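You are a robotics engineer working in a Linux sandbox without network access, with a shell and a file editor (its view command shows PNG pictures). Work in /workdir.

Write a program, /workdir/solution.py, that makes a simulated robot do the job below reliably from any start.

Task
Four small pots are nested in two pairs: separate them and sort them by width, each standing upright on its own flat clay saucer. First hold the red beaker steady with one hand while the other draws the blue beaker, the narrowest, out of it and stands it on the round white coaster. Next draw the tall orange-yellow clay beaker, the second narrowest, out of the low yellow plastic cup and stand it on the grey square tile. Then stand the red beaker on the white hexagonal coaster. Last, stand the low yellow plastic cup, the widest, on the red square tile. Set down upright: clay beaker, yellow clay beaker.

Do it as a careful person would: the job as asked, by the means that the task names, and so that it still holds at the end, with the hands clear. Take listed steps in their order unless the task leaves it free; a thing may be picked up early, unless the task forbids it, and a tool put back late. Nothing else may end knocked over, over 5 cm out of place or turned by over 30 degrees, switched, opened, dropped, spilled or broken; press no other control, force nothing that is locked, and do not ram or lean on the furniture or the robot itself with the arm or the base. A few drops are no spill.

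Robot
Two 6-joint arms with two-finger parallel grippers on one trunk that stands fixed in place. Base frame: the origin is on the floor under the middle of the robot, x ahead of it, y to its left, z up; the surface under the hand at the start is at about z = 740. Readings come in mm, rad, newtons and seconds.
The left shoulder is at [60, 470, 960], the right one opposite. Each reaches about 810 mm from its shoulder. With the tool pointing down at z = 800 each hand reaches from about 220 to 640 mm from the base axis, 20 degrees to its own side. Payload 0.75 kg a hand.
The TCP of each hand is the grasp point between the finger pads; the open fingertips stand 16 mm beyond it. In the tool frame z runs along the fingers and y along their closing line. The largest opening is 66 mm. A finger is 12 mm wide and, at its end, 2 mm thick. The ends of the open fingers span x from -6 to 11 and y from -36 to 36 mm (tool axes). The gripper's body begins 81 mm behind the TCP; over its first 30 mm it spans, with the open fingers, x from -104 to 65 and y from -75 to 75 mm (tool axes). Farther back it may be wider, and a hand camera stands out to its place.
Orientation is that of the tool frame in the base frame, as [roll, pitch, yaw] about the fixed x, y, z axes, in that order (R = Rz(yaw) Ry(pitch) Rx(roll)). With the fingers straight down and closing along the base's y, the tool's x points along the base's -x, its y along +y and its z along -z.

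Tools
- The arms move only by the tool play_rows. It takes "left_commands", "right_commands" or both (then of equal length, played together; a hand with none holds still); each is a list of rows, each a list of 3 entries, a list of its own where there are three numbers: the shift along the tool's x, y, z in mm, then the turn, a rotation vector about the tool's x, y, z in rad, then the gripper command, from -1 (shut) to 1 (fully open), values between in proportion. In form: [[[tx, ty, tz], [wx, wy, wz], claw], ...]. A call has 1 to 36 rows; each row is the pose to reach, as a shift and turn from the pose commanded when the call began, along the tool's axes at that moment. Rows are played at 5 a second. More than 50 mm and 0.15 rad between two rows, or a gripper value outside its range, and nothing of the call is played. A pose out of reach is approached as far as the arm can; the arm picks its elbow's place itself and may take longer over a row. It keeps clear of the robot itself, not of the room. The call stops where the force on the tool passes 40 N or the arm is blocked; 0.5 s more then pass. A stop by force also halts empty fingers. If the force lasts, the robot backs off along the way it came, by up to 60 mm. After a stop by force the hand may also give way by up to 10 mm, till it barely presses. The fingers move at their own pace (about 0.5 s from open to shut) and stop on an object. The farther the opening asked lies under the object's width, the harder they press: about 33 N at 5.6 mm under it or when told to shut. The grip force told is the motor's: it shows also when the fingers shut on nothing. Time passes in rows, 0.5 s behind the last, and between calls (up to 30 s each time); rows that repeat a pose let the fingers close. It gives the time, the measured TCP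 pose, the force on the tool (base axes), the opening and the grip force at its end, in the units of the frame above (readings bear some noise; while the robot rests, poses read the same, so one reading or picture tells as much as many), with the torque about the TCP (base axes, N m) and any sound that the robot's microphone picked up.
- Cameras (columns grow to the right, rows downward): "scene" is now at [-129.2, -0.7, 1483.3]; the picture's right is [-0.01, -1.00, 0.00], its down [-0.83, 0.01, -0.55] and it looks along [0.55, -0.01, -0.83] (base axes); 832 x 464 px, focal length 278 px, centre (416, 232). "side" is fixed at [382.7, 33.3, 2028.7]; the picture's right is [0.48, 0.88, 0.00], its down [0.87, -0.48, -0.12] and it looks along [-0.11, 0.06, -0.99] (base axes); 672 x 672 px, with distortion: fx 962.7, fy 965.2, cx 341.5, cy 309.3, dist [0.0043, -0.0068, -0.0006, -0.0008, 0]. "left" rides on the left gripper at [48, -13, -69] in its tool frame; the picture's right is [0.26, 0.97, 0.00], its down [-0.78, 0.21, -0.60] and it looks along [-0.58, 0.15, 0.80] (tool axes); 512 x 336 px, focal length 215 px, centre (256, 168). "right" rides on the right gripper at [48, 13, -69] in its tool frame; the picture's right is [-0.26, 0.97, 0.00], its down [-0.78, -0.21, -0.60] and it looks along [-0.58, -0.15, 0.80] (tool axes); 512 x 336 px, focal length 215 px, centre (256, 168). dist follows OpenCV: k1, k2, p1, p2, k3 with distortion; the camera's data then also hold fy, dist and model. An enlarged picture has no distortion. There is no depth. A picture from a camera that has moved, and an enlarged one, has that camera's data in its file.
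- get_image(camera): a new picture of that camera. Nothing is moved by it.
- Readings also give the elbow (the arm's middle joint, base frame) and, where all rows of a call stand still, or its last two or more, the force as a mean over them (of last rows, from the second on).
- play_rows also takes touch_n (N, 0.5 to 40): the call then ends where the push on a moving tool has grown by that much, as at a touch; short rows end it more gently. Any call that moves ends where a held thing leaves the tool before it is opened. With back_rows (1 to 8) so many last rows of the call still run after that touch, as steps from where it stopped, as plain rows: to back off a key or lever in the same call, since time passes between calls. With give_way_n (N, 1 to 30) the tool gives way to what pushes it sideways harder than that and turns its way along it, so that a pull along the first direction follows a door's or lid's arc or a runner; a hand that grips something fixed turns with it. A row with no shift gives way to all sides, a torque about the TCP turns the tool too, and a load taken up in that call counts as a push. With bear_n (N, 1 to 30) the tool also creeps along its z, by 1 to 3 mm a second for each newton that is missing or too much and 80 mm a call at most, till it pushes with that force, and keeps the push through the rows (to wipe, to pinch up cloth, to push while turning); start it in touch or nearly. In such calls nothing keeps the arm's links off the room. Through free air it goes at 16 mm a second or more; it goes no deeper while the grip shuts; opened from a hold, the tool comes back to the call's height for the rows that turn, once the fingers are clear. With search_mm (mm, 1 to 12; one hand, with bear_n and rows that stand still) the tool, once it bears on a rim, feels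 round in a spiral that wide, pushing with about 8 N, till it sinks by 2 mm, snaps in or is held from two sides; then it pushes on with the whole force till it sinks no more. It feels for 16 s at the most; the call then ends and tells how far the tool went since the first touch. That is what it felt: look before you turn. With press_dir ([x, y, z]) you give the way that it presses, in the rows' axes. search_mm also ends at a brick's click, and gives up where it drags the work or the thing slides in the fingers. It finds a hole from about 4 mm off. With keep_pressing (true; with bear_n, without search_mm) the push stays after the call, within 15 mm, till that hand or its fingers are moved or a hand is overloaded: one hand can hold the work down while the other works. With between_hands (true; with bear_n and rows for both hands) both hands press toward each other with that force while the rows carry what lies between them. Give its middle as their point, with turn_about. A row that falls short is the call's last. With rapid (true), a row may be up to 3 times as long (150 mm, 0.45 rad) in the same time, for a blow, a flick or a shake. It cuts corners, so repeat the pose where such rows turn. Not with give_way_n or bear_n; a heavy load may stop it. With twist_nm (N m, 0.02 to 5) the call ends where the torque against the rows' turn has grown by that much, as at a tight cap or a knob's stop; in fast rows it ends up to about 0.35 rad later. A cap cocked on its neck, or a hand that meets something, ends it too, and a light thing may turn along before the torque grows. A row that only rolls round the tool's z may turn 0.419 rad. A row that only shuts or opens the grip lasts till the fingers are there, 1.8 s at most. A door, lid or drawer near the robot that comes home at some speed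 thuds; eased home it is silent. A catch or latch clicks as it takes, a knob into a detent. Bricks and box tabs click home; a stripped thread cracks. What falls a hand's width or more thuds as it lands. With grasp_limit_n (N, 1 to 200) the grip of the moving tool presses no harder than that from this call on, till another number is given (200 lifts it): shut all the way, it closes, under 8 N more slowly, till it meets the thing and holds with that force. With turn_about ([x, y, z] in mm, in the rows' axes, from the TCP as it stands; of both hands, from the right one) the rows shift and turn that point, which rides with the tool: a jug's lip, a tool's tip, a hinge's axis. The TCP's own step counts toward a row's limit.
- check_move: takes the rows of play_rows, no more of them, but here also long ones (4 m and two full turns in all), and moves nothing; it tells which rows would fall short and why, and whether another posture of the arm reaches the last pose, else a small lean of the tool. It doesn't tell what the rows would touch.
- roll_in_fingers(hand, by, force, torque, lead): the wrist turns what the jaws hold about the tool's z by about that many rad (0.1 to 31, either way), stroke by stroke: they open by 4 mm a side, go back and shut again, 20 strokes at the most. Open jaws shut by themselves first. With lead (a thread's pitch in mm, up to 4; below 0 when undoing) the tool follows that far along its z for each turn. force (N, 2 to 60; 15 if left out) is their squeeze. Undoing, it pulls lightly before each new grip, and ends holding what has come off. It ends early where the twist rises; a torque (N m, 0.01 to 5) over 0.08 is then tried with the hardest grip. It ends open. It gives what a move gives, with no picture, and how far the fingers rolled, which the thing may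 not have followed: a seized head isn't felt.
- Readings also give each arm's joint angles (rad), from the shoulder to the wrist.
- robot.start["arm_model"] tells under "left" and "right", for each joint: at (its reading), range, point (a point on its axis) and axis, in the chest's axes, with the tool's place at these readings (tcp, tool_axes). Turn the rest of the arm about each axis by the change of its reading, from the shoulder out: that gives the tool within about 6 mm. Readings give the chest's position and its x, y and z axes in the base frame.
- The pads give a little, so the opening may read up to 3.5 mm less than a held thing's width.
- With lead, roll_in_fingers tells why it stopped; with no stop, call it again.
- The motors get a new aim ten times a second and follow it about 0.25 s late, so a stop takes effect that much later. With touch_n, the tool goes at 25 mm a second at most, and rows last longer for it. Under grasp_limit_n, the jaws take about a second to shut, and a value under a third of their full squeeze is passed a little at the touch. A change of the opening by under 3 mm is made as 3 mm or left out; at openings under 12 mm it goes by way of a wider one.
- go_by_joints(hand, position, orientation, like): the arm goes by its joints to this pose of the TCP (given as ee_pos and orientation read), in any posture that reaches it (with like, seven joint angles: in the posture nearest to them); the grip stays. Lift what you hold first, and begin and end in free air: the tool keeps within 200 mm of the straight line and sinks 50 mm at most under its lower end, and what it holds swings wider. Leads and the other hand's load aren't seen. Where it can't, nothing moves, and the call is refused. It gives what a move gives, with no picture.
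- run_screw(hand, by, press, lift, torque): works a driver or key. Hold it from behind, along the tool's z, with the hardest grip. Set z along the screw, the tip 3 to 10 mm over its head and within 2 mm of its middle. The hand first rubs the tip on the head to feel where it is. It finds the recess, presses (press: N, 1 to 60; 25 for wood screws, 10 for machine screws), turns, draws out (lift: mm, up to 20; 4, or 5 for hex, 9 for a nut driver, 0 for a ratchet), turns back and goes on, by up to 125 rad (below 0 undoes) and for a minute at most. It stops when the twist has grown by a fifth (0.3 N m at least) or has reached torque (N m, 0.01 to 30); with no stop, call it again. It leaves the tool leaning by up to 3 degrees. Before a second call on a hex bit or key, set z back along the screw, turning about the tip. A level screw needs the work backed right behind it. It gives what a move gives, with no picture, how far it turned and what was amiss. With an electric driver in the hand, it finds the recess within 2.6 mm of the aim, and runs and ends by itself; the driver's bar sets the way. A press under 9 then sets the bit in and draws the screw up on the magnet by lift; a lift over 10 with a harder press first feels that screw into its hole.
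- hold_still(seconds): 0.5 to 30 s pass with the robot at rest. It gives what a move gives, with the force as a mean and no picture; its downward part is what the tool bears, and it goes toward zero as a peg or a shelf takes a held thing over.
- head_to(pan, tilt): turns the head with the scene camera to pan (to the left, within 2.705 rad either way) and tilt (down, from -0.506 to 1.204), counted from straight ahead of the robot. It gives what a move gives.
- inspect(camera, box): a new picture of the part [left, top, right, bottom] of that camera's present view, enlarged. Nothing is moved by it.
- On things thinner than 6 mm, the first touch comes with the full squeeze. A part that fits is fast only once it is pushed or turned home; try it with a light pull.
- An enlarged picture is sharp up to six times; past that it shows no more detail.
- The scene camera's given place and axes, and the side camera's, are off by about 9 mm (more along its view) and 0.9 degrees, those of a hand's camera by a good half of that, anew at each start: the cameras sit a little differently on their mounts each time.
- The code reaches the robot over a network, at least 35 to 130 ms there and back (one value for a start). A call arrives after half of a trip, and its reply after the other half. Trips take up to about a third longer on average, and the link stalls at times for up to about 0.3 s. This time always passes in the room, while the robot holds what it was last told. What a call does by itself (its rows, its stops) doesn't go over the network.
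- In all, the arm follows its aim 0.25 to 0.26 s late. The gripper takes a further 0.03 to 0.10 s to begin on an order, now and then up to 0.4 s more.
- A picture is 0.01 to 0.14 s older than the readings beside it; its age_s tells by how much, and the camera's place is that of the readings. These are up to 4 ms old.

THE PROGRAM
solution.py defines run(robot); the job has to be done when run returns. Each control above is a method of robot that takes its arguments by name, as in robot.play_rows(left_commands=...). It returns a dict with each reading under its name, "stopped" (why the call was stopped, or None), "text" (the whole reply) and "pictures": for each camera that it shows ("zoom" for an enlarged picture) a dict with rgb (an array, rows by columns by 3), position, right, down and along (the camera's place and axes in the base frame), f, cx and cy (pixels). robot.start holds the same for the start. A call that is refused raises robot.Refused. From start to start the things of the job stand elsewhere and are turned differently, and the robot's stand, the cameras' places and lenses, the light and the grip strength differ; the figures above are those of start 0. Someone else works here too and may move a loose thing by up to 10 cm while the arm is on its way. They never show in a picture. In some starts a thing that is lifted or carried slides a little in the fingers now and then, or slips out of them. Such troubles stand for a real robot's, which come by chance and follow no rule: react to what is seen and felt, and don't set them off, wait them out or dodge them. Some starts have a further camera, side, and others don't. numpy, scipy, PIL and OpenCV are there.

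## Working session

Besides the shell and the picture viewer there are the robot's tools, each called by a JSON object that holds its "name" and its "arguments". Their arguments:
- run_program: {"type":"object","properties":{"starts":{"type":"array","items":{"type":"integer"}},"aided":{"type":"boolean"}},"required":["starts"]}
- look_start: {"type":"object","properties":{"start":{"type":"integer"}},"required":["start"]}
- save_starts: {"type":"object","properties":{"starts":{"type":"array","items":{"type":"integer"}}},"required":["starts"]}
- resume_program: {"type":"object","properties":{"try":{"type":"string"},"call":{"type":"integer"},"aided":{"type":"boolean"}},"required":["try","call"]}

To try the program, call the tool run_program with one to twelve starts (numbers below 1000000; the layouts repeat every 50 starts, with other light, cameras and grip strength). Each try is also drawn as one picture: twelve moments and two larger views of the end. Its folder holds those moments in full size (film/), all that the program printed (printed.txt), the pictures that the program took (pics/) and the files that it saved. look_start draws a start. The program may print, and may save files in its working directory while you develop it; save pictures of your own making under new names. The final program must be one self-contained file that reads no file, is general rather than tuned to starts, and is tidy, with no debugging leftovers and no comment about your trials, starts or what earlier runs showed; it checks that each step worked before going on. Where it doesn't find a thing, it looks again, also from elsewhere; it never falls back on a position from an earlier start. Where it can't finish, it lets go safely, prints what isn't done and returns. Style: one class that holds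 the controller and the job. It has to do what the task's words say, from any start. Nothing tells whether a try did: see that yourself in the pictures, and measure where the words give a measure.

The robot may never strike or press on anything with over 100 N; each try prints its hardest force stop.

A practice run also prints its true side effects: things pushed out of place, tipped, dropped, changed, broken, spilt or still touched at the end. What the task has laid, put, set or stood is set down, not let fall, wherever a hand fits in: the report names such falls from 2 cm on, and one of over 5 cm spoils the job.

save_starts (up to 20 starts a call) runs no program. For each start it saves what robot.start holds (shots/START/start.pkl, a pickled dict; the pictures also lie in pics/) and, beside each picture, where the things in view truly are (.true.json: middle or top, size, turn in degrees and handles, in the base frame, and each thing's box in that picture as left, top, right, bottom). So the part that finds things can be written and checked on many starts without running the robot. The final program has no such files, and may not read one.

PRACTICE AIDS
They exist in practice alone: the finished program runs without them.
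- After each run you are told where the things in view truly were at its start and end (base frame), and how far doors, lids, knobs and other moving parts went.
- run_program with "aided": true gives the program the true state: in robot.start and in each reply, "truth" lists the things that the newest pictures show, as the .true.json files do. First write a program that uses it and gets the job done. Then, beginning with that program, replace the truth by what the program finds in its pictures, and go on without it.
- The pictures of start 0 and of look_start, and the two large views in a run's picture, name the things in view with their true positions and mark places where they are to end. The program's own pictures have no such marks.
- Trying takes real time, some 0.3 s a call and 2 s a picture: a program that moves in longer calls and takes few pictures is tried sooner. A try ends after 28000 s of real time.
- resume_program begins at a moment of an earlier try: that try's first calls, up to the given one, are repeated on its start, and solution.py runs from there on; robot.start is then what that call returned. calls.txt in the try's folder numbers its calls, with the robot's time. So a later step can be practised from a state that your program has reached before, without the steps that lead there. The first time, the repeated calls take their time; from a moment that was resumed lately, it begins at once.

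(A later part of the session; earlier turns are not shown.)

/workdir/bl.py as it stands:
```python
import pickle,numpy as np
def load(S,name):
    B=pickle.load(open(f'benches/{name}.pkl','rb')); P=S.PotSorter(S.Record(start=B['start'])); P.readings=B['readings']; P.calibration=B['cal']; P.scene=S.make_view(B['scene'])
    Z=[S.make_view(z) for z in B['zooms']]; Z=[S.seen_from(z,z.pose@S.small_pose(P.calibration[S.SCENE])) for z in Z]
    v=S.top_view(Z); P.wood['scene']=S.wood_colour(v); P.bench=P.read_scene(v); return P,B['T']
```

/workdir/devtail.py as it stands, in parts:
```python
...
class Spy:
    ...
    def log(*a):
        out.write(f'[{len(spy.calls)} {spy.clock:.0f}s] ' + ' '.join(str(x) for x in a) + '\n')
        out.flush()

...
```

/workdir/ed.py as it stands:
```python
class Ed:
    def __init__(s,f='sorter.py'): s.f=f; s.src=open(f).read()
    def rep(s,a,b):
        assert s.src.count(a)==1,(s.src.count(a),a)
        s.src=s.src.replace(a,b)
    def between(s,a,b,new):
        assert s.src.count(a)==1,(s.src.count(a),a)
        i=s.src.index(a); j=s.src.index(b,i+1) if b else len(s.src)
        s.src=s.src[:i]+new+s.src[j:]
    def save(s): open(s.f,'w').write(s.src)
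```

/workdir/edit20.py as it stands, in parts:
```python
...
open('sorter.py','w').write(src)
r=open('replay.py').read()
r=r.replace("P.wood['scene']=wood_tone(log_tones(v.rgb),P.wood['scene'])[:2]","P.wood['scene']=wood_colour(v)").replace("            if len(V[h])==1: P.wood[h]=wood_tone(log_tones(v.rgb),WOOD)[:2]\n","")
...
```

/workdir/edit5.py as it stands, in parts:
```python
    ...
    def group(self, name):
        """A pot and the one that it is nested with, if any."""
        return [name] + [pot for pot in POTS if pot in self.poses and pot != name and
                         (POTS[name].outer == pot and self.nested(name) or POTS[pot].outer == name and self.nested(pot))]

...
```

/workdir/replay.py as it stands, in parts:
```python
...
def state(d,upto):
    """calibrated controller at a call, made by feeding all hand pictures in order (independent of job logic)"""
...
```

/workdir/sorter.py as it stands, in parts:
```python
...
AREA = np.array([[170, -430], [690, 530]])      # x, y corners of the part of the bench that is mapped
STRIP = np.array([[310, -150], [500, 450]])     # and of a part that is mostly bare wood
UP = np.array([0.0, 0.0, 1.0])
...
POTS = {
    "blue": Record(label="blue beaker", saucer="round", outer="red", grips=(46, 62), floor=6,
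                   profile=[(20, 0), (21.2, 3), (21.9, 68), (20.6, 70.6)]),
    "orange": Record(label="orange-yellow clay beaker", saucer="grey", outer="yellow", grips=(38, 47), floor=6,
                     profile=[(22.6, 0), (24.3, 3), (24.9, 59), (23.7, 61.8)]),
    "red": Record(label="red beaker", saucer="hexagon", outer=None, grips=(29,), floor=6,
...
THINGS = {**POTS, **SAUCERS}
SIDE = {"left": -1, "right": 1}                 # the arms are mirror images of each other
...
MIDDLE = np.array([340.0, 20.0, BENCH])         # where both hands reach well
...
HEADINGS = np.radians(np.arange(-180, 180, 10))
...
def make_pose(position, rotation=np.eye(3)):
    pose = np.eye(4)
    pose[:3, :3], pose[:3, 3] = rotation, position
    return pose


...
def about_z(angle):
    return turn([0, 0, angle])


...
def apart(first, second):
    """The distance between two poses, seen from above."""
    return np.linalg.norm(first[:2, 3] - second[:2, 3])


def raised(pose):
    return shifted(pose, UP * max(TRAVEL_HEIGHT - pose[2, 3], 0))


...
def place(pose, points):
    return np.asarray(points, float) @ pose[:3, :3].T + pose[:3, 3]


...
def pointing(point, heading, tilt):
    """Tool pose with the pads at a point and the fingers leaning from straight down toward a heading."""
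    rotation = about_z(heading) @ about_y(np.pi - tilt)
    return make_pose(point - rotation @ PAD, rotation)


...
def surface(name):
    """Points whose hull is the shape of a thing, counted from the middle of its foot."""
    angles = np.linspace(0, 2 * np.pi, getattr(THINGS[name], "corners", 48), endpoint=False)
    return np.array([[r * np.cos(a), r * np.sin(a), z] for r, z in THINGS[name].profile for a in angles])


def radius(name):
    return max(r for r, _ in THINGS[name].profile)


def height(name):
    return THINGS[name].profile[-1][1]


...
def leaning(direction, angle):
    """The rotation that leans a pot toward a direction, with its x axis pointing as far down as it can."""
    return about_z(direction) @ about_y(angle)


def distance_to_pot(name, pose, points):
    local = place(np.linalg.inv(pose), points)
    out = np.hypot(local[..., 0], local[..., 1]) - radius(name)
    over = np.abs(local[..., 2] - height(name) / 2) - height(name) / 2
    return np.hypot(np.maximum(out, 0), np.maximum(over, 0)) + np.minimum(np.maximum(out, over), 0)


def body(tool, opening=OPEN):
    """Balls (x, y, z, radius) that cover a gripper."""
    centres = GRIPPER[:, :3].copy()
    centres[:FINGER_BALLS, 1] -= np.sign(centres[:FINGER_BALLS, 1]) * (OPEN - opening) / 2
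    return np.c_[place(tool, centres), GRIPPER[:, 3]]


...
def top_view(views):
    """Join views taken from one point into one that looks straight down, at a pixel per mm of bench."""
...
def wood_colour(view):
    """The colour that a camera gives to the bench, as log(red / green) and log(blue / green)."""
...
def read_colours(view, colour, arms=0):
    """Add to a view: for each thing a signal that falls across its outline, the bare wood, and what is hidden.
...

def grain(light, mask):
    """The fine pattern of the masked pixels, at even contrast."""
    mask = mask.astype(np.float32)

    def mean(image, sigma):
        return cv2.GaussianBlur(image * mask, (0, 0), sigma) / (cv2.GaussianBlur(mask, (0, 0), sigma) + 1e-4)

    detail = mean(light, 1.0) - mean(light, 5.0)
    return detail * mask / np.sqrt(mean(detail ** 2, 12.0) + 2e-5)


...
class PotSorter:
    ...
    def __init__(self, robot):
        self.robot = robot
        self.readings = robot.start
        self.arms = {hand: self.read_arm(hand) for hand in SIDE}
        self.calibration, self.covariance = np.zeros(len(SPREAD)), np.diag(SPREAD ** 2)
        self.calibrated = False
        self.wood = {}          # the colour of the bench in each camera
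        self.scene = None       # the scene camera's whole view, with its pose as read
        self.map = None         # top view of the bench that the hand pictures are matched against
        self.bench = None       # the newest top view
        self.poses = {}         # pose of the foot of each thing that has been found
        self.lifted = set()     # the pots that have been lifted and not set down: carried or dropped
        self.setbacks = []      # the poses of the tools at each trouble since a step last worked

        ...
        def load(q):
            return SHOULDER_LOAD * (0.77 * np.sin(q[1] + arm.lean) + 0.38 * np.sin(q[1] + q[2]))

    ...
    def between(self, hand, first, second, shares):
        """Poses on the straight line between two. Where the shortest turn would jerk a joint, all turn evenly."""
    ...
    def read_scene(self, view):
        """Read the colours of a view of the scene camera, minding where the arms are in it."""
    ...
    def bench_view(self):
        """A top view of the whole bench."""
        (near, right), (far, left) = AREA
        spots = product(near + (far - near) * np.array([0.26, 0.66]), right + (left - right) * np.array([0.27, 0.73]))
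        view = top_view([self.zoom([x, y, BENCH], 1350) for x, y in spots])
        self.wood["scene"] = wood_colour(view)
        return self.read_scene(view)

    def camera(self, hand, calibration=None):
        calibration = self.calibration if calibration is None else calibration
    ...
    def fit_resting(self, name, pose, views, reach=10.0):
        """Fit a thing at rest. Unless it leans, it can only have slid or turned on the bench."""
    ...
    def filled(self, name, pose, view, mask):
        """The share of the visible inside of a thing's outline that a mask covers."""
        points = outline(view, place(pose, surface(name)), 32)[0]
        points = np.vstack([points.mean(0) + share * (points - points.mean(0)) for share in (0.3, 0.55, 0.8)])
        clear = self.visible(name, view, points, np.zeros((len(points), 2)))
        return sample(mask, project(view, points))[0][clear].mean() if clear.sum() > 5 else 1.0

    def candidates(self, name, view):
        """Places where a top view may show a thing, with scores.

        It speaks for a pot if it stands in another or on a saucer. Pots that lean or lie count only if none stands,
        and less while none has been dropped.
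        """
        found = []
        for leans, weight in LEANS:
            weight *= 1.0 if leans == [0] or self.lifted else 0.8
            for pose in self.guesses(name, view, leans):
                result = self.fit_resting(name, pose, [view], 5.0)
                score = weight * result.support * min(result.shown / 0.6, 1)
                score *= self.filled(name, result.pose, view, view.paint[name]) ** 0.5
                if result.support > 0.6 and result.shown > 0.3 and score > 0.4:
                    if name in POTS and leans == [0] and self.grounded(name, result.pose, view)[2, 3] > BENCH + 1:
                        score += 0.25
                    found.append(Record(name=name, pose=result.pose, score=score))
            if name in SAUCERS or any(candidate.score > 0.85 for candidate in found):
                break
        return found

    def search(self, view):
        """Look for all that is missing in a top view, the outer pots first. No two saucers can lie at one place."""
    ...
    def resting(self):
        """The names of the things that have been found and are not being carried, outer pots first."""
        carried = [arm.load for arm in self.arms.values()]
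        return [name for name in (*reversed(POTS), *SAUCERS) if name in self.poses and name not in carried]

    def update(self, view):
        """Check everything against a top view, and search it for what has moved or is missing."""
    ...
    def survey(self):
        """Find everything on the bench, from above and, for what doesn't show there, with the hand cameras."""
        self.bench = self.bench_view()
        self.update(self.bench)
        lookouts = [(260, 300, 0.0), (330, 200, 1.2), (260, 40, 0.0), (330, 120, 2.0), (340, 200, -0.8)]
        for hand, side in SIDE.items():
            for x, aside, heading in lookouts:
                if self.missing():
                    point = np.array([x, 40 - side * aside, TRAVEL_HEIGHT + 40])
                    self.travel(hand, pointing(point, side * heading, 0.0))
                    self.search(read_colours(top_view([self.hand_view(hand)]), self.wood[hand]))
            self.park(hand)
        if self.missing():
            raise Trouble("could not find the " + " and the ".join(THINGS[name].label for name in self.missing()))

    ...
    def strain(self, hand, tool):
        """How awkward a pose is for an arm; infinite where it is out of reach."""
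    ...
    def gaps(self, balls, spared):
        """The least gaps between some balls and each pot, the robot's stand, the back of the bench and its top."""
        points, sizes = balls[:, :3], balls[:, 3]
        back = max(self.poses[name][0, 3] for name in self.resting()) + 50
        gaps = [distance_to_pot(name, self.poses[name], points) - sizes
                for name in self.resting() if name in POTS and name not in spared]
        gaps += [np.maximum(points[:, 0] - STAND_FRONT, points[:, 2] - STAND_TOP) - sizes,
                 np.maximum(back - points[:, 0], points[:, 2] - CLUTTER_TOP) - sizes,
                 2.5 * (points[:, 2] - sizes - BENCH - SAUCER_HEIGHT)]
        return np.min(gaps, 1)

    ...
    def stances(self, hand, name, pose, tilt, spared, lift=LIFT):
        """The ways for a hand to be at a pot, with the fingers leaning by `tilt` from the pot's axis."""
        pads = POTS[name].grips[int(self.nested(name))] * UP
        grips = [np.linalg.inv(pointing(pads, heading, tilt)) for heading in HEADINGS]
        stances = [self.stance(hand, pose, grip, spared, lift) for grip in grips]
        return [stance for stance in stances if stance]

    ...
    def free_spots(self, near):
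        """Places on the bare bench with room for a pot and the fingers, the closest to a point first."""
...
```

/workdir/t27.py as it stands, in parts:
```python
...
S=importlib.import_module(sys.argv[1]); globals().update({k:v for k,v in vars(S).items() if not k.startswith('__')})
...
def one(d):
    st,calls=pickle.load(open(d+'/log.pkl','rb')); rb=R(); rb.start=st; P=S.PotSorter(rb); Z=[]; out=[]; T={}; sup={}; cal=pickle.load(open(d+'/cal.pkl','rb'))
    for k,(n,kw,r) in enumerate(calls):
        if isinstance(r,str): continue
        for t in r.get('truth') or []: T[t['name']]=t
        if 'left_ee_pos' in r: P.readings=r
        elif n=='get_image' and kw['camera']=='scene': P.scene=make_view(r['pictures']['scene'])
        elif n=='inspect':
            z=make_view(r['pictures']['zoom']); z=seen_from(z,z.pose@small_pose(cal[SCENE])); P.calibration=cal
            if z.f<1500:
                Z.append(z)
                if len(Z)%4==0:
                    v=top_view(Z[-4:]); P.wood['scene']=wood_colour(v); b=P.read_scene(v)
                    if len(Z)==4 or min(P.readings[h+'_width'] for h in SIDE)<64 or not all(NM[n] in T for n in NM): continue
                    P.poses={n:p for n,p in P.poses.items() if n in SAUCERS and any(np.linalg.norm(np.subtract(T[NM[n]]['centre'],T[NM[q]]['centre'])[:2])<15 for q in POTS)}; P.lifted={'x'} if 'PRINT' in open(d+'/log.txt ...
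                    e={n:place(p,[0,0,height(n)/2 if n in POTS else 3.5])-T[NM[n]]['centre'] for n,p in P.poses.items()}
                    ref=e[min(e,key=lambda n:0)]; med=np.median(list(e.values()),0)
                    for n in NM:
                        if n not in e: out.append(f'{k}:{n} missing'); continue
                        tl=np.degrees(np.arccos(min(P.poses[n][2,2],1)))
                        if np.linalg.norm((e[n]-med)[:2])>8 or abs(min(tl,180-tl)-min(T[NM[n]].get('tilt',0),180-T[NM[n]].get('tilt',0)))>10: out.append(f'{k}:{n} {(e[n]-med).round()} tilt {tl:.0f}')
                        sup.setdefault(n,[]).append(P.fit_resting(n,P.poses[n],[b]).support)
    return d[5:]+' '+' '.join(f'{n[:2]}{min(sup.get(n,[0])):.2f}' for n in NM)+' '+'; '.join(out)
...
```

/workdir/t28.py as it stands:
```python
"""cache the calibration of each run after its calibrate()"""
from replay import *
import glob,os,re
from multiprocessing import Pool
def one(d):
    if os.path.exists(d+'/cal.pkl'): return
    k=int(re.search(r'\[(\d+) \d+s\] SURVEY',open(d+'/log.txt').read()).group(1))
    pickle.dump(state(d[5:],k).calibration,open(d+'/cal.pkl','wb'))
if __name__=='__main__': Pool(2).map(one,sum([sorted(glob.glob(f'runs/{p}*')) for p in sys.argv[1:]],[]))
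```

```bash
cd /workdir && cat > edit24.py <<'E'
from ed import Ed
e=Ed()
e.rep('''def grain(light, mask):
''','''def clutter_front(view):
    """The x from which on wares may stand, behind the long front edge of their boards in a top view; else 0."""
    light = view.light[STRIP[0, 0] - AREA[0, 0]:]
    lengths = (light[4:] - light[:-4] > 0.15).sum(1)
    return STRIP[0, 0] + lengths.argmax() + 12 if lengths.max() > 280 else 0


def grain(light, mask):
''')
e.rep('''        self.wood["scene"] = wood_colour(view)
        return self.read_scene(view)
''','''        self.wood["scene"] = wood_colour(view)
        view.back = clutter_front(self.read_scene(view))
        return view
''')
e.rep('''        back = max(self.poses[name][0, 3] for name in self.resting()) + 50
''','''        back = max(self.bench.back, *(self.poses[name][0, 3] + 50 for name in self.resting()))
''')
e.rep('''                if result.support > 0.6 and result.shown > 0.3 and score > 0.4:
''','''                if result.support > 0.6 and result.shown > 0.3 and score > (0.65 if name == "grey" else 0.4):
''')
e.rep('''        and less while none has been dropped.
''','''        and less while none has been dropped. The grey tile has to fit well, as much else looks like it.
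''')
e.save()
e=Ed('bl.py'); e.rep("P.bench=P.read_scene(v);","P.bench=P.read_scene(v); v.back=S.clutter_front(v) if hasattr(S,'clutter_front') else 0;"); e.save()
e=Ed('replay.py'); e.rep("P.bench=P.read_scene(v)\n","P.bench=P.read_scene(v); v.back=clutter_front(v)\n"); e.save()
E
python3 edit24.py; cat > t45.py <<'E'
import sys,glob,pickle,time,numpy as np,bl
import sorter as S
from sorter import *
F=sorted(glob.glob('benches/*.pkl'))
def case(i):
    rng=np.random.default_rng(i); name=F[i%len(F)][8:-4]; P,T=bl.load(S,name)
    base={n:make_pose([*T[n]['centre'][:2],T[n]['foot_top_z'][0]]) for n in THINGS}; px=base['yellow'][0,3]
    n=['blue','orange'][i%2]
    if n=='orange': base['blue']=make_pose(base['round'][:3,3]+7*UP)
    o=base[POTS[n].outer][:3,3]
    for _ in range(100):
        b=rng.uniform(-1.3,1.3); mid=o+rng.uniform(65,150)*about_z(b)[:,0]+radius(n)*UP; d=b+rng.choice([0,0,np.pi])+rng.normal(0,.7)
        R=leaning(d,np.pi/2); pose=make_pose(mid-R[:,2]*height(n)/2,R); pts=place(pose,surface(n))
        if all(distance_to_pot(q,base[q],pts).min()>0 for q in POTS if q!=n) and pts[:,0].max()<px+190: break
    base[n]=pose; P.poses=base; return name,P,n,mid,d
if __name__=='__main__':
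  for i,f in enumerate(F):
    if f[8:-4] not in ('008_start8','009_start1','012_start25','012_start27','013_start38'): continue
    name,P,n,mid,d=case(i); print(name,n,mid.round(),round(np.degrees(d)%360),'back',P.bench.back,{k:v[:2,3].round().tolist() for k,v in P.poses.items()},'spots',np.round(P.free_spots(MIDDLE))[:,:2].tolist())
    for hand in SIDE:
        for tilt in np.radians([64,77,90,-77,-90]):
            t=P.stances(hand,n,P.poses[n],tilt,[n])
            tools=[P.poses[n]@pointing(POTS[n].grips[0]*UP,h,tilt) for h in HEADINGS]; x=tools[int(np.argmin([x[2,2] for x in tools]))]
            print('  ',hand,round(np.degrees(tilt)),'takes',len(t),round(min([s.cost for s in t]+[99]),1),'| strain',round(P.strain(hand,x),1),round(P.strain(hand,raised(x)),1),'gaps',P.gaps(body(x),[n]).round())
E
python3 t45.py
```

```text
008_start8 orange [504.  35. 765.] 343 back 567 {'blue': [478.0, 382.0], 'orange': [474.0, 44.0], 'red': [369.0, 190.0], 'yellow': [370.0, -10.0], 'round': [478.0, 382.0], 'grey': [423.0, -192.0], 'hexagon': [476.0, 284.0], 'tile': [431.0, 74.0]} spots [[320.0, 60.0], [340.0, 110.0], [320.0, -80.0], [370.0, -100.0], [420.0, -80.0], [470.0, -50.0]]
   left 64 takes 0 99 | strain inf inf gaps [ 93. 162. 278. 309. -33.  23.]
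   left 77 takes 0 99 | strain inf inf gaps [ 93. 150. 267. 288.  -4.  23.]
   left 90 takes 0 99 | strain inf inf gaps [ 88. 132. 256. 269.  10.  22.]
   left -77 takes 0 99 | strain inf inf gaps [ 91. 146. 264. 247. -20.  23.]
   left -90 takes 0 99 | strain inf inf gaps [ 84. 119. 254. 219.  -6.  22.]
   right 64 takes 0 99 | strain inf inf gaps [ 93. 162. 278. 309. -33.  23.]
   right 77 takes 0 99 | strain inf inf gaps [ 93. 150. 267. 288.  -4.  23.]
   right 90 takes 0 99 | strain inf inf gaps [ 88. 132. 256. 269.  10.  22.]
   right -77 takes 0 99 | strain inf inf gaps [ 91. 146. 264. 247. -20.  23.]
   right -90 takes 0 99 | strain inf inf gaps [ 84. 119. 254. 219.  -6.  22.]
009_start1 blue [503. 125. 762.] 320 back 569 {'blue': [476.0, 148.0], 'orange': [370.0, -10.0], 'red': [369.0, 190.0], 'yellow': [370.0, -10.0], 'round': [519.0, 280.0], 'grey': [450.0, -170.0], 'hexagon': [412.0, 82.0], 'tile': [516.0, 30.0]} spots [[320.0, 60.0], [330.0, 110.0], [320.0, -80.0], [370.0, -100.0], [420.0, -80.0], [470.0, -50.0]]
   left 64 takes 0 99 | strain inf inf gaps [110. 121. 109. 306. -36.  16.]
   left 77 takes 0 99 | strain inf inf gaps [108. 102. 105. 288.  -7.  15.]
   left 90 takes 0 99 | strain 1.0 inf gaps [107.  81. 101. 269.   4.  15.]
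   left -77 takes 0 99 | strain inf inf gaps [107. 103. 103. 260. -16.  15.]
   left -90 takes 0 99 | strain inf inf gaps [106.  74. 100. 237.  -3.  15.]
   right 64 takes 0 99 | strain inf inf gaps [110. 121. 109. 306. -36.  16.]
   right 77 takes 0 99 | strain inf inf gaps [108. 102. 105. 288.  -7.  15.]
   right 90 takes 0 99 | strain inf inf gaps [107.  81. 101. 269.   4.  15.]
   right -77 takes 0 99 | strain inf inf gaps [107. 103. 103. 260. -16.  15.]
   right -90 takes 0 99 | strain inf inf gaps [106.  74. 100. 237.  -3.  15.]
012_start25 blue [391.   2. 762.] 336 back 524 {'blue': [359.0, 17.0], 'orange': [320.0, -110.0], 'red': [319.0, 90.0], 'yellow': [320.0, -110.0], 'round': [381.0, 243.0], 'grey': [288.0, -200.0], 'hexagon': [450.0, 43.0], 'tile': [313.0, -5.0]} spots [[400.0, -60.0], [430.0, 130.0], [440.0, -100.0], [290.0, 170.0], [420.0, -150.0], [440.0, 180.0]]
   left 64 takes 0 99 | strain inf inf gaps [ 59.  80.  60. 198. -30.  16.]
   left 77 takes 0 99 | strain inf inf gaps [ 57.  74.  54. 179.  -7.  15.]
   left 90 takes 0 99 | strain 1.7 inf gaps [ 54.  55.  48. 160.  17.  15.]
   left -77 takes 0 99 | strain inf inf gaps [ 55.  76.  52. 141.  42.  15.]
   left -90 takes 0 99 | strain 2.0 inf gaps [ 53.  67.  47. 113.  58.  15.]
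   right 64 takes 0 99 | strain inf inf gaps [ 59.  80.  60. 198. -30.  16.]
   right 77 takes 0 99 | strain inf inf gaps [ 57.  74.  54. 179.  -7.  15.]
   right 90 takes 0 99 | strain 1.4 inf gaps [ 54.  55.  48. 160.  17.  15.]
   right -77 takes 0 99 | strain 2.6 inf gaps [ 55.  76.  52. 141.  42.  15.]
   right -90 takes 0 99 | strain 1.5 inf gaps [ 53.  67.  47. 113.  58.  15.]
012_start27 blue [358.   6. 762.] 305 back 527 {'blue': [337.0, 35.0], 'orange': [320.0, -60.0], 'red': [319.0, 140.0], 'yellow': [320.0, -60.0], 'round': [285.0, 253.0], 'grey': [290.0, -161.0], 'hexagon': [434.0, 159.0], 'tile': [396.0, -12.0]} spots [[420.0, 70.0], [430.0, -90.0], [390.0, -130.0], [370.0, 220.0], [380.0, -180.0], [430.0, -170.0]]
   left 64 takes 0 99 | strain inf inf gaps [ -6. 108. -14. 142.  55.  16.]
   left 77 takes 0 99 | strain inf inf gaps [ -4.  94. -12. 129.  67.  15.]
   left 90 takes 0 99 | strain 0.5 1.4 gaps [ -2.  73.  -8. 115.  81.  15.]
   left -77 takes 0 99 | strain inf inf gaps [ -3.  99. -10. 124.  75.  15.]
   left -90 takes 0 99 | strain inf inf gaps [ -1.  72.  -4. 107.  89.  15.]
   right 64 takes 0 99 | strain 0.3 0.4 gaps [ -6. 108. -14. 142.  55.  16.]
   right 77 takes 0 99 | strain 0.3 0.6 gaps [ -4.  94. -12. 129.  67.  15.]
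   right 90 takes 0 99 | strain 0.6 1.3 gaps [ -2.  73.  -8. 115.  81.  15.]
   right -77 takes 0 99 | strain 0.2 0.5 gaps [ -3.  99. -10. 124.  75.  15.]
   right -90 takes 0 99 | strain 0.4 1.2 gaps [ -1.  72.  -4. 107.  89.  15.]
013_start38 orange [478. -39. 765.] 45 back 576 {'blue': [438.0, 261.0], 'orange': [456.0, -61.0], 'red': [369.0, 140.0], 'yellow': [370.0, -60.0], 'round': [438.0, 261.0], 'grey': [330.0, -166.0], 'hexagon': [498.0, 151.0], 'tile': [510.0, 27.0]} spots [[340.0, 20.0], [390.0, 30.0], [430.0, 70.0], [420.0, -140.0], [320.0, 210.0], [470.0, -150.0]]
   left 64 takes 0 99 | strain inf inf gaps [ 64. 112. 177. 272. -33.  23.]
   left 77 takes 0 99 | strain inf inf gaps [ 64. 115. 191. 256.  -4.  23.]
   left 90 takes 0 99 | strain inf inf gaps [ 61. 119. 206. 238.  19.  22.]
   left -77 takes 0 99 | strain inf inf gaps [ 62. 117. 194. 235.   7.  23.]
   left -90 takes 0 99 | strain inf inf gaps [ 58. 120. 210. 214.  23.  22.]
   right 64 takes 0 99 | strain inf inf gaps [ 64. 112. 177. 272. -33.  23.]
   right 77 takes 0 99 | strain inf inf gaps [ 64. 115. 191. 256.  -4.  23.]
   right 90 takes 0 99 | strain inf inf gaps [ 61. 119. 206. 238.  19.  22.]
   right -77 takes 0 99 | strain inf inf gaps [ 62. 117. 194. 235.   7.  23.]
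   right -90 takes 0 99 | strain inf inf gaps [ 58. 120. 210. 214.  23.  22.]
```

```bash
cd /workdir && cat > t46.py <<'E'
"""grey tile search in top views made from hand pictures (lookout fallback)"""
from replay import *
import glob,re
from multiprocessing import Pool
def one(d):
    k=int(re.search(r'\[(\d+) \d+s\] SURVEY',open(f'runs/{d}/log.txt').read()).group(1))
    P=state(d,k+4); t=P.poses.pop('grey'); out=[]
    for v in P.views:
        if not v.hand: continue
        top=read_colours(top_view([v]),P.wood[v.hand]); r=P.fit_resting('grey',t,[top],5.)
        C=P.candidates('grey',top); b=max(C,key=lambda c:c.score) if C else None
        if r.shown>.3 or b: out.append(f"{v.hand[0]} sh{r.shown:.1f} sup{r.support:.2f} fill{P.filled('grey',r.pose,top,top.paint['grey']):.2f} "+('none' if not b else f"{'OK' if apart(b.pose,t)<10 else 'FALSE '+str(b.pose[:2,3].round())} {b.score:.2f}"))
    return d+' '+' | '.join(out)
if __name__=='__main__':
    for l in Pool(2).map(one,[d[5:] for d in sorted(glob.glob('runs/026*')+glob.glob('runs/023*'))],chunksize=1): print(l)
E
time python3 t46.py
```

```text
023_start106 l sh0.6 sup0.86 fill0.63 OK 0.69 | r sh0.9 sup0.95 fill0.94 OK 0.92 | r sh0.5 sup0.92 fill0.00 none | r sh0.8 sup0.78 fill0.96 OK 0.76
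023_start115 l sh1.0 sup0.33 fill0.99 none | l sh0.7 sup0.37 fill0.98 none | r sh1.0 sup0.93 fill1.00 OK 0.95 | r sh0.5 sup0.86 fill0.87 OK 0.74 | r sh0.4 sup0.86 fill0.90 none | r sh1.0 sup0.95 fill1.00 OK 0.94
023_start128 l sh1.0 sup0.45 fill0.27 none | l sh1.0 sup0.22 fill0.61 none | r sh0.7 sup0.92 fill1.00 OK 0.94 | r sh1.0 sup1.00 fill0.99 OK 1.00 | r sh0.8 sup0.95 fill1.00 OK 0.95 | r sh1.0 sup0.99 fill1.00 OK 0.99
023_start168 l sh1.0 sup0.48 fill0.99 none | l sh0.8 sup0.79 fill0.98 OK 0.79 | r sh0.8 sup0.99 fill0.83 OK 0.90 | r sh0.6 sup0.85 fill0.36 none | r sh1.0 sup0.99 fill1.00 OK 0.99
023_start183 l sh1.0 sup0.50 fill0.94 none | r sh0.7 sup0.97 fill0.86 OK 0.90 | r sh0.4 sup1.00 fill0.70 none
023_start213 l sh0.7 sup0.12 fill0.74 none | l sh0.8 sup0.21 fill0.74 none | r sh1.0 sup0.99 fill1.00 OK 0.99 | r sh1.0 sup1.00 fill1.00 OK 1.00
023_start220 l sh0.7 sup0.00 fill0.96 none | l sh0.4 sup0.74 fill0.73 none | r sh1.0 sup0.98 fill0.95 OK 0.95 | r sh1.0 sup0.93 fill0.98 OK 0.95
023_start224 l sh1.0 sup0.19 fill0.94 none | r sh0.8 sup0.92 fill0.49 none | r sh0.3 sup1.00 fill0.00 none
023_start264 l sh1.0 sup0.66 fill0.98 none | r sh0.7 sup0.94 fill0.63 OK 0.76
023_start269 l sh0.8 sup0.63 fill1.00 none | l sh0.8 sup0.28 fill0.72 FALSE [ 340. -171.] 0.74 | r sh1.0 sup1.00 fill1.00 OK 1.00 | r sh1.0 sup1.00 fill1.00 OK 1.00
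023_start274 l sh1.0 sup0.29 fill0.87 none | r sh0.8 sup0.52 fill0.42 none | r sh0.4 sup0.94 fill0.00 none
023_start289 l sh0.5 sup0.37 fill0.16 none | r sh0.8 sup0.95 fill0.95 OK 0.92 | r sh0.5 sup0.94 fill0.90 OK 0.81
026_start1027 l sh0.6 sup0.79 fill0.65 none | r sh0.5 sup0.98 fill0.93 OK 0.75 | r sh0.8 sup0.96 fill1.00 OK 0.96
026_start1103 l sh1.0 sup0.00 fill0.85 none | r sh0.7 sup0.49 fill0.77 FALSE [ 434. -261.] 0.89 | r sh0.4 sup1.00 fill0.00 none
026_start1116 l sh0.6 sup0.00 fill0.89 none | l sh0.0 sup0.00 fill1.00 FALSE [659. 196.] 0.66 | r sh1.0 sup1.00 fill1.00 OK 1.00 | r sh0.7 sup0.97 fill0.98 OK 0.96
026_start1120 l sh0.7 sup0.00 fill0.74 none | r sh1.0 sup0.99 fill0.94 OK 0.96 | r sh1.0 sup0.78 fill0.93 OK 0.76
026_start1121 l sh1.0 sup0.30 fill0.87 none | l sh0.8 sup0.30 fill0.88 FALSE [382. -99.] 0.70 | r sh0.8 sup0.97 fill0.96 OK 0.95 | r sh0.7 sup1.00 fill1.00 OK 1.00 | r sh1.0 sup0.98 fill1.00 OK 0.98
026_start1122 l sh0.7 sup0.00 fill0.61 none | l sh1.0 sup0.31 fill0.77 none | r sh1.0 sup0.70 fill1.00 OK 0.70 | r sh0.3 sup0.76 fill0.00 none | r sh1.0 sup0.78 fill1.00 OK 0.80
026_start1125 l sh0.6 sup0.56 fill0.71 none | r sh0.6 sup1.00 fill0.99 OK 1.00 | r sh0.7 sup0.99 fill0.95 OK 0.96
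026_start1128 l sh1.0 sup0.56 fill0.67 none | l sh1.0 sup0.28 fill0.42 none | r sh0.7 sup0.92 fill1.00 OK 0.92 | r sh1.0 sup1.00 fill0.80 OK 0.90 | r sh0.8 sup1.00 fill0.98 OK 0.99 | r sh1.0 sup0.99 fill1.00 OK 0.99
026_start1134 l sh1.0 sup0.46 fill1.00 none | r sh0.8 sup0.67 fill1.00 OK 0.67 | r sh0.5 sup0.98 fill0.87 OK 0.81
026_start1137 l sh0.5 sup0.00 fill0.97 none | l sh0.9 sup0.18 fill0.76 none | r sh1.0 sup0.99 fill1.00 OK 0.99 | r sh1.0 sup0.91 fill1.00 OK 0.91
026_start1138 l sh1.0 sup0.80 fill0.93 OK 0.78 | r sh0.9 sup0.99 fill0.92 OK 0.95 | r sh0.9 sup0.96 fill0.98 OK 0.97
026_start1139 l sh0.6 sup0.00 fill0.01 none | r sh0.8 sup0.90 fill0.91 OK 0.87 | r sh0.4 sup1.00 fill0.79 none
real	3m49.780s
user	7m18.429s
sys	0m8.426s
```

```bash
cd /workdir && cat > edit25.py <<'E'
from ed import Ed
e=Ed()
e.between('def clutter_front(view):','def grain(light, mask):','''def clutter_front(view):
    """The x from which on other wares stand: just behind the long front edge of their boards in a top view."""
    start = STRIP[0, 0] - AREA[0, 0]
    rises = (view.light[start + 4:] - view.light[start:-4] > 0.15) & ~view.hidden[start + 4:]
    return STRIP[0, 0] + rises.sum(1).argmax() + 12


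''')
e.rep('''        view.back = clutter_front(self.read_scene(view))
        return view
''','''        return self.read_scene(view)
''')
e.rep("max(self.bench.back, ","max(self.back, ")
e.rep('''        self.bench = self.bench_view()
        self.update(self.bench)
''','''        self.bench = self.bench_view()
        self.back = clutter_front(self.bench)
        self.update(self.bench)
''')
e.rep('''        self.bench = None       # the newest top view
''','''        self.bench = None       # the newest top view
        self.back = None        # the x at which the free part of the bench ends
''')
e.rep('''                if result.support > 0.6 and result.shown > 0.3 and score > (0.65 if name == "grey" else 0.4):
''','''                if result.support > 0.6 and result.shown > 0.3 and score > 0.4 + 0.35 * (pose[0, 3] > self.back):
''')
e.rep(" The grey tile has to fit well, as much else looks like it.\n"," Among the other wares at the back, only a very good fit counts.\n")
e.save()
e=Ed('bl.py'); e.rep("v.back=S.clutter_front(v) if hasattr(S,'clutter_front') else 0;","P.back=S.clutter_front(v) if hasattr(S,'clutter_front') else 0;"); e.save()
e=Ed('replay.py'); e.rep("v.back=clutter_front(v)","P.back=clutter_front(v)"); e.save()
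e=Ed('t27.py'); e.rep("b=P.read_scene(v)\n","b=P.read_scene(v); P.back=clutter_front(b)\n"); e.save()
E
python3 edit25.py; awk 'length>120' sorter.py; python3 t28.py 024 025 026; (time python3 t27.py sorter 026 025 024 > /tmp/t27.txt) 2>&1 | grep real; cat /tmp/t27.txt
```

```text
real	4m33.074s
026_start1027 re0.99 bl0.81 or0.90 ye1.00 ro1.00 he1.00 gr0.95 ti1.00 
026_start1103 re0.99 bl0.89 or0.94 ye0.96 ro1.00 he0.87 gr0.82 ti0.98 
026_start1116 re1.00 bl0.81 or0.92 ye0.99 ro1.00 he1.00 gr0.95 ti1.00 
026_start1120 re0.99 bl0.92 or0.88 ye0.97 ro0.97 he1.00 gr0.89 ti0.99 
026_start1121 re0.99 bl0.84 or0.94 ye0.98 ro1.00 he1.00 gr0.93 ti0.89 
026_start1122 re0.99 bl0.76 or0.96 ye0.99 ro1.00 he1.00 gr0.70 ti0.97 144:orange [  8.   5. -13.] tilt 0; 193:orange [  9.   5. -13.] tilt 0; 236:orange [  9.   4. -13.] tilt 0
026_start1125 re1.00 bl0.87 or0.92 ye1.00 ro1.00 he0.97 gr0.86 ti1.00 
026_start1128 re0.99 bl0.92 or0.90 ye1.00 ro1.00 he1.00 gr0.99 ti1.00 
026_start1134 re0.99 bl0.88 or0.94 ye0.97 ro1.00 he1.00 gr0.96 ti1.00 
026_start1137 re0.99 bl0.87 or0.92 ye0.99 ro0.93 he1.00 gr0.94 ti0.98 
026_start1138 re0.99 bl0.92 or0.93 ye0.94 ro1.00 he1.00 gr0.88 ti1.00 
026_start1139 re1.00 bl0.88 or0.92 ye0.98 ro1.00 he0.91 gr0.91 ti1.00 
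025_start1001 re0.99 bl0.93 or0.94 ye0.96 ro1.00 he1.00 gr0.82 ti1.00 
025_start1002 re0.99 bl0.94 or0.90 ye0.95 ro0.97 he0.99 gr0.97 ti0.98 
025_start1003 re1.00 bl0.88 or0.94 ye1.00 ro1.00 he1.00 gr0.74 ti0.99 
025_start1007 re0.99 bl0.90 or0.90 ye0.99 ro0.92 he0.88 gr0.97 ti1.00 
025_start1008 re0.99 bl0.90 or0.92 ye1.00 ro0.99 he1.00 gr0.99 ti0.99 
025_start1013 re0.99 bl0.91 or0.92 ye0.98 ro1.00 he1.00 gr0.87 ti0.99 
025_start1016 re1.00 bl0.82 or0.92 ye0.96 ro1.00 he1.00 gr0.92 ti1.00 
025_start1021 re0.99 bl0.79 or0.95 ye1.00 ro1.00 he1.00 gr0.93 ti0.96 
025_start1023 re0.99 bl0.85 or0.94 ye0.98 ro1.00 he1.00 gr0.90 ti0.97 
025_start1026 re0.99 bl0.83 or0.92 ye0.99 ro1.00 he1.00 gr0.80 ti1.00 
025_start1027 re0.99 bl0.85 or0.96 ye0.96 ro1.00 he1.00 gr0.85 ti0.98 
025_start1029 re0.99 bl0.79 or0.98 ye0.97 ro1.00 he1.00 gr0.94 ti0.93 
024_start310 re0.99 bl0.91 or0.92 ye0.98 ro0.96 he1.00 gr0.91 ti1.00 
024_start311 re0.99 bl1.00 or0.96 ye1.00 ro1.00 he1.00 gr0.99 ti1.00 88:blue missing; 116:blue missing; 144:blue missing; 172:blue missing; 200:blue missing
024_start322 re0.97 bl0.89 or0.81 ye0.97 ro1.00 he1.00 gr0.95 ti0.98 
024_start325 re0.99 bl0.85 or0.92 ye1.00 ro0.99 he1.00 gr0.75 ti0.99 170:orange missing; 198:orange missing; 226:orange missing; 254:orange missing; 282:orange missing
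024_start331 re1.00 bl0.91 or0.86 ye1.00 ro1.00 he1.00 gr0.96 ti1.00 
024_start337 re1.00 bl0.87 or0.92 ye1.00 ro1.00 he1.00 gr0.94 ti0.98 
```

```bash
cd /workdir && awk -F'[][ ]' '$2>=164 && $2<=192' runs/026_start1121/log.txt | cut -c1-165; echo; awk -F'[][ ]' '$2>=72 && $2<=104' runs/026_start1138/log.txt | cut -c1-165
```

```text
[164 257s]   view left True [-0.2  0.1  0.1]
[165 257s]   track red True shown 1.17 sup 0.99 err [-0.1  2.6 -0.5] tilt 0.0/0
[166 260s]   fingers left 0 53.0 32.9
[166 260s] LIFT left red
[167 260s]   view left True [ 0.1 -0.3 -0.1]
[168 260s]     load red shown 1.02 sup 1.00 err [ 0.7  1.9 -0.7] tilt 1.4/0 in hand [17.7  0.1 35.2] foot z 739.8
[169 263s]   move left [274. 143. 814.] off [ 0.3  0.5 -0.9] 0.4 F [1.9, -2.9, -3.8]
[170 263s]   view left True [-0.1  0.1 -0.8]
[171 263s]     load red shown 1.09 sup 1.00 err [ 0.6  1.8 -0.8] tilt 3.1/2 in hand [17.9  1.2 33.2] foot z 774.7
[171 263s] SET_DOWN
[174 286s]   move left [394. 206. 813.] off [-0.5 -0.9 -2.1] 0.2 F [4.0, -4.2, -1.7]
[175 286s]   view left True [-0.4 -1.  -0.5]
[176 286s]     load red shown 0.79 sup 1.00 err [-0.7  3.2 -3.3] tilt 2.7/1 in hand [19.6  2.  31.3] foot z 773.2
[176 286s]   track hexagon True shown 0.54 sup 1.00 err [-2.5  2.8  0.5] tilt 0.0/0
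[177 288s]   move left [395. 205. 793.] off [-0.4 -0.   0.4] 0.3 F [2.7, -3.8, -1.0]
[178 288s]   view left True [-0.3 -0.5 -1. ]
[179 288s]     load red shown 0.50 sup 1.00 err [-1.4  2.9 -3.1] tilt 1.0/4 in hand [20.   2.2 30.9] foot z 755.4
[179 288s]   track hexagon True shown 0.44 sup 0.98 err [-3.   2.2  0.5] tilt 0.0/0
[180 291s]   move left [395. 205. 788.] off [ 0.7 -1.  -0.2] 0.2 F [1.1, -0.4, -2.6]
[182 294s]   settle left 2 off(tool) [ 0.  -0.4  1. ]
[183 294s]   view left True [ 0.1 -0.8 -0. ]
[184 294s]     load red shown 0.50 sup 1.00 err [-1.3  3.2 -3.3] tilt 0.1/5 in hand [20.2  2.2 30.7] foot z 750.2
[184 294s]   track hexagon True shown 0.36 sup 0.94 err [-2.9  2.2  0.5] tilt 0.0/0
[185 296s]   move left [395. 205. 782.] off [-0.8  0.3  1.3] 0.4 F [-0.2, -0.8, -3.1]
[186 297s]   fingers left 66.0 66.0 0.0
[187 299s]   move left [394. 206. 828.] off [ 0.6 -0.3  1.6] 0.3 F [1.1, -1.0, -2.1]
[188 301s]   move left [395. 205. 875.] off [-0.9  0.4 -1.6] 0.4 F [0.1, 0.4, -2.6]
[189 307s]   move left [333. 429. 997.] off [-2.9  1.2 -2.4] 0.8 F [-3.4, 0.9, -5.2]
[189 307s] SURVEY

[72 122s] MULTI   load blue shown 0.27 sup 0.23 err [2.9 7.4 0.8] tilt 14.2/0 in hand [44.3 -1.2 54.7] foot z 746.0
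[73 126s]   move left [374. 142. 883.] off [-1.1  2.3 -4.9] 0.6 F [2.2, -2.2, -3.5]
[74 126s]   view left False [0. 0. 0.]
[75 126s]   nudge [-2.3 -0.7  1.9]
[75 126s]     load blue shown 0.72 sup 1.00 err [ 0.2 -0.1  1.8] tilt 0.8/1 in hand [48.8  1.  63.3] foot z 800.5
[75 126s] SET_DOWN
[76 130s]   move left [437. 262. 855.] off [ 0.3  1.3 -1.3] 0.6 F [1.0, 0.7, -4.3]
[77 130s]   view left True [-1.1 -0.5 -1. ]
[78 130s]     load blue shown 1.34 sup 0.99 err [ 1.1 -1.2 -1.3] tilt 3.4/4 in hand [51.2 -2.8 63.4] foot z 771.4
[78 130s]   track round False shown 0.85 sup 0.22 err [-93.   19.8   0.5] tilt 0.0/0
[79 132s]   move left [437. 261. 857.] off [ 0.6 -1.4  0.6] 0.4 F [-0.9, -1.2, -3.0]
[79 132s] PRINT the round white coaster is no longer where it was
[79 132s] RESCUE left
[83 132s] SET_DOWN
[84 141s]   move left [528. 242. 857.] off [ 2.3  3.1 -1.6] 0.5 F [7.4, -5.9, -1.7]
[85 141s]   view left True [ 1.3  0.4 -1.6]
[86 141s]     load blue shown 0.68 sup 1.00 err [ 3.   1.  -6.9] tilt 0.5/1 in hand [51.  -2.9 65. ] foot z 770.8
[86 141s]   track round True shown 0.79 sup 0.92 err [-3.1 -2.1  0.5] tilt 0.0/0
[87 144s]   move left [525. 240. 839.] off [-0.4 -1.1  2.7] 0.4 F [-0.7, -0.4, -2.8]
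[93 152s]   settle left 6 off(tool) [ 0.4 -0.8 -2.5]
[94 152s]   view left True [-0.2 -0.3 -0.6]
[95 152s]     load blue shown 0.55 sup 1.00 err [ 2.8  1.7 -6.9] tilt 0.8/1 in hand [50.8 -3.  65.4] foot z 756.8
[95 152s]   track round True shown 0.80 sup 0.87 err [-3.9 -1.8  0.5] tilt 0.0/0
[96 155s]   move left [524. 240. 834.] off [0.5 0.5 0.5] 0.4 F [1.9, -0.6, -1.0]
[97 155s]   view left True [0.3 0.  0.6]
[98 155s]     load blue shown 0.49 sup 1.00 err [ 2.1  1.  -6.7] tilt 0.3/1 in hand [50.9 -3.  65.5] foot z 752.0
[98 155s]   track round True shown 0.72 sup 0.84 err [-4.2 -1.7  0.5] tilt 0.0/0
[99 157s]   move left [523. 240. 828.] off [-0.2  0.  -0.6] 0.1 F [4.1, -3.8, -2.4]
[100 159s]   fingers left 66.0 66.1 0.0
[101 161s]   move left [524. 239. 873.] off [-2.9  1.3 -3.5] 0.7 F [-2.8, 2.7, -4.1]
[102 165s]   move left [333. 429. 997.] off [-0.1  0.3 -2.6] 0.6 F [4.7, -1.5, 0.7]
[103 167s]   fingers right 66.0 65.9 0.0
[104 170s]   move right [374. 138. 821.] off [-1.3 -0.6 -4.3] 0.3 F [-3.2, -6.0, -1.3]
```

```bash
cd /workdir && cat mk.sh && ./mk.sh && wc -l sorter.py solution.py && python3 -c "import solution" && ls
```

```text
#!/bin/sh
cd /workdir; cat sorter.py devtail.py | sed "s/^FAULT = ''/FAULT = '$1'/" > solution.py; python3 -c "import solution; print('built', repr(solution.FAULT))"
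built ''
  1380 sorter.py
  1506 solution.py
  2886 total
benches
bias.py
bl.py
blur.py
cases
cast.pkl
cast.py
devtail.py
ed.py
edit1.py
edit10.py
edit11.py
edit12.py
edit13.py
edit14.py
edit15.py
edit16.py
edit17.py
edit18.py
edit19.py
edit2.py
edit20.py
edit21.py
edit22.py
edit23.py
edit24.py
edit25.py
edit3.py
edit4.py
edit5.py
edit6.py
edit7.py
edit8.py
edit9.py
exp1.py
fit.py
geo.py
kin.py
lag.py
mk.sh
mont.py
pics
reg.py
regs.pkl
replay.py
replayx.py
runs
scenecal.pkl
shots
slides.py
slips.py
solution.py
sorter.py
sorter_014.py
sorter_023.py
sorter_025.py
sorter_v0.py
sorter_v1.py
sorter_v2.py
sorter_v3.py
start0
summ.py
sx.py
t1.py
t10.py
t11.py
t12.py
t13.py
t14.py
t15.py
t16.py
t17.py
t18.py
t19.py
t2.py
t20.py
t21.py
t22.py
t23.py
t24.py
t25.py
t26.py
t27.py
t28.py
t29.py
t3.py
t30.py
t31.py
t32.py
t33.py
t34.py
t35.pkl
t35.py
t36.py
t37.py
t38.pkl
t38.py
t39.pkl
t39.py
t4.py
t40.pkl
t40.py
t41.py
t42.py
t43.py
t44.py
t45.py
t46.py
t5.py
t6.py
t7.py
t8.py
t9.py
tl.py
v
```

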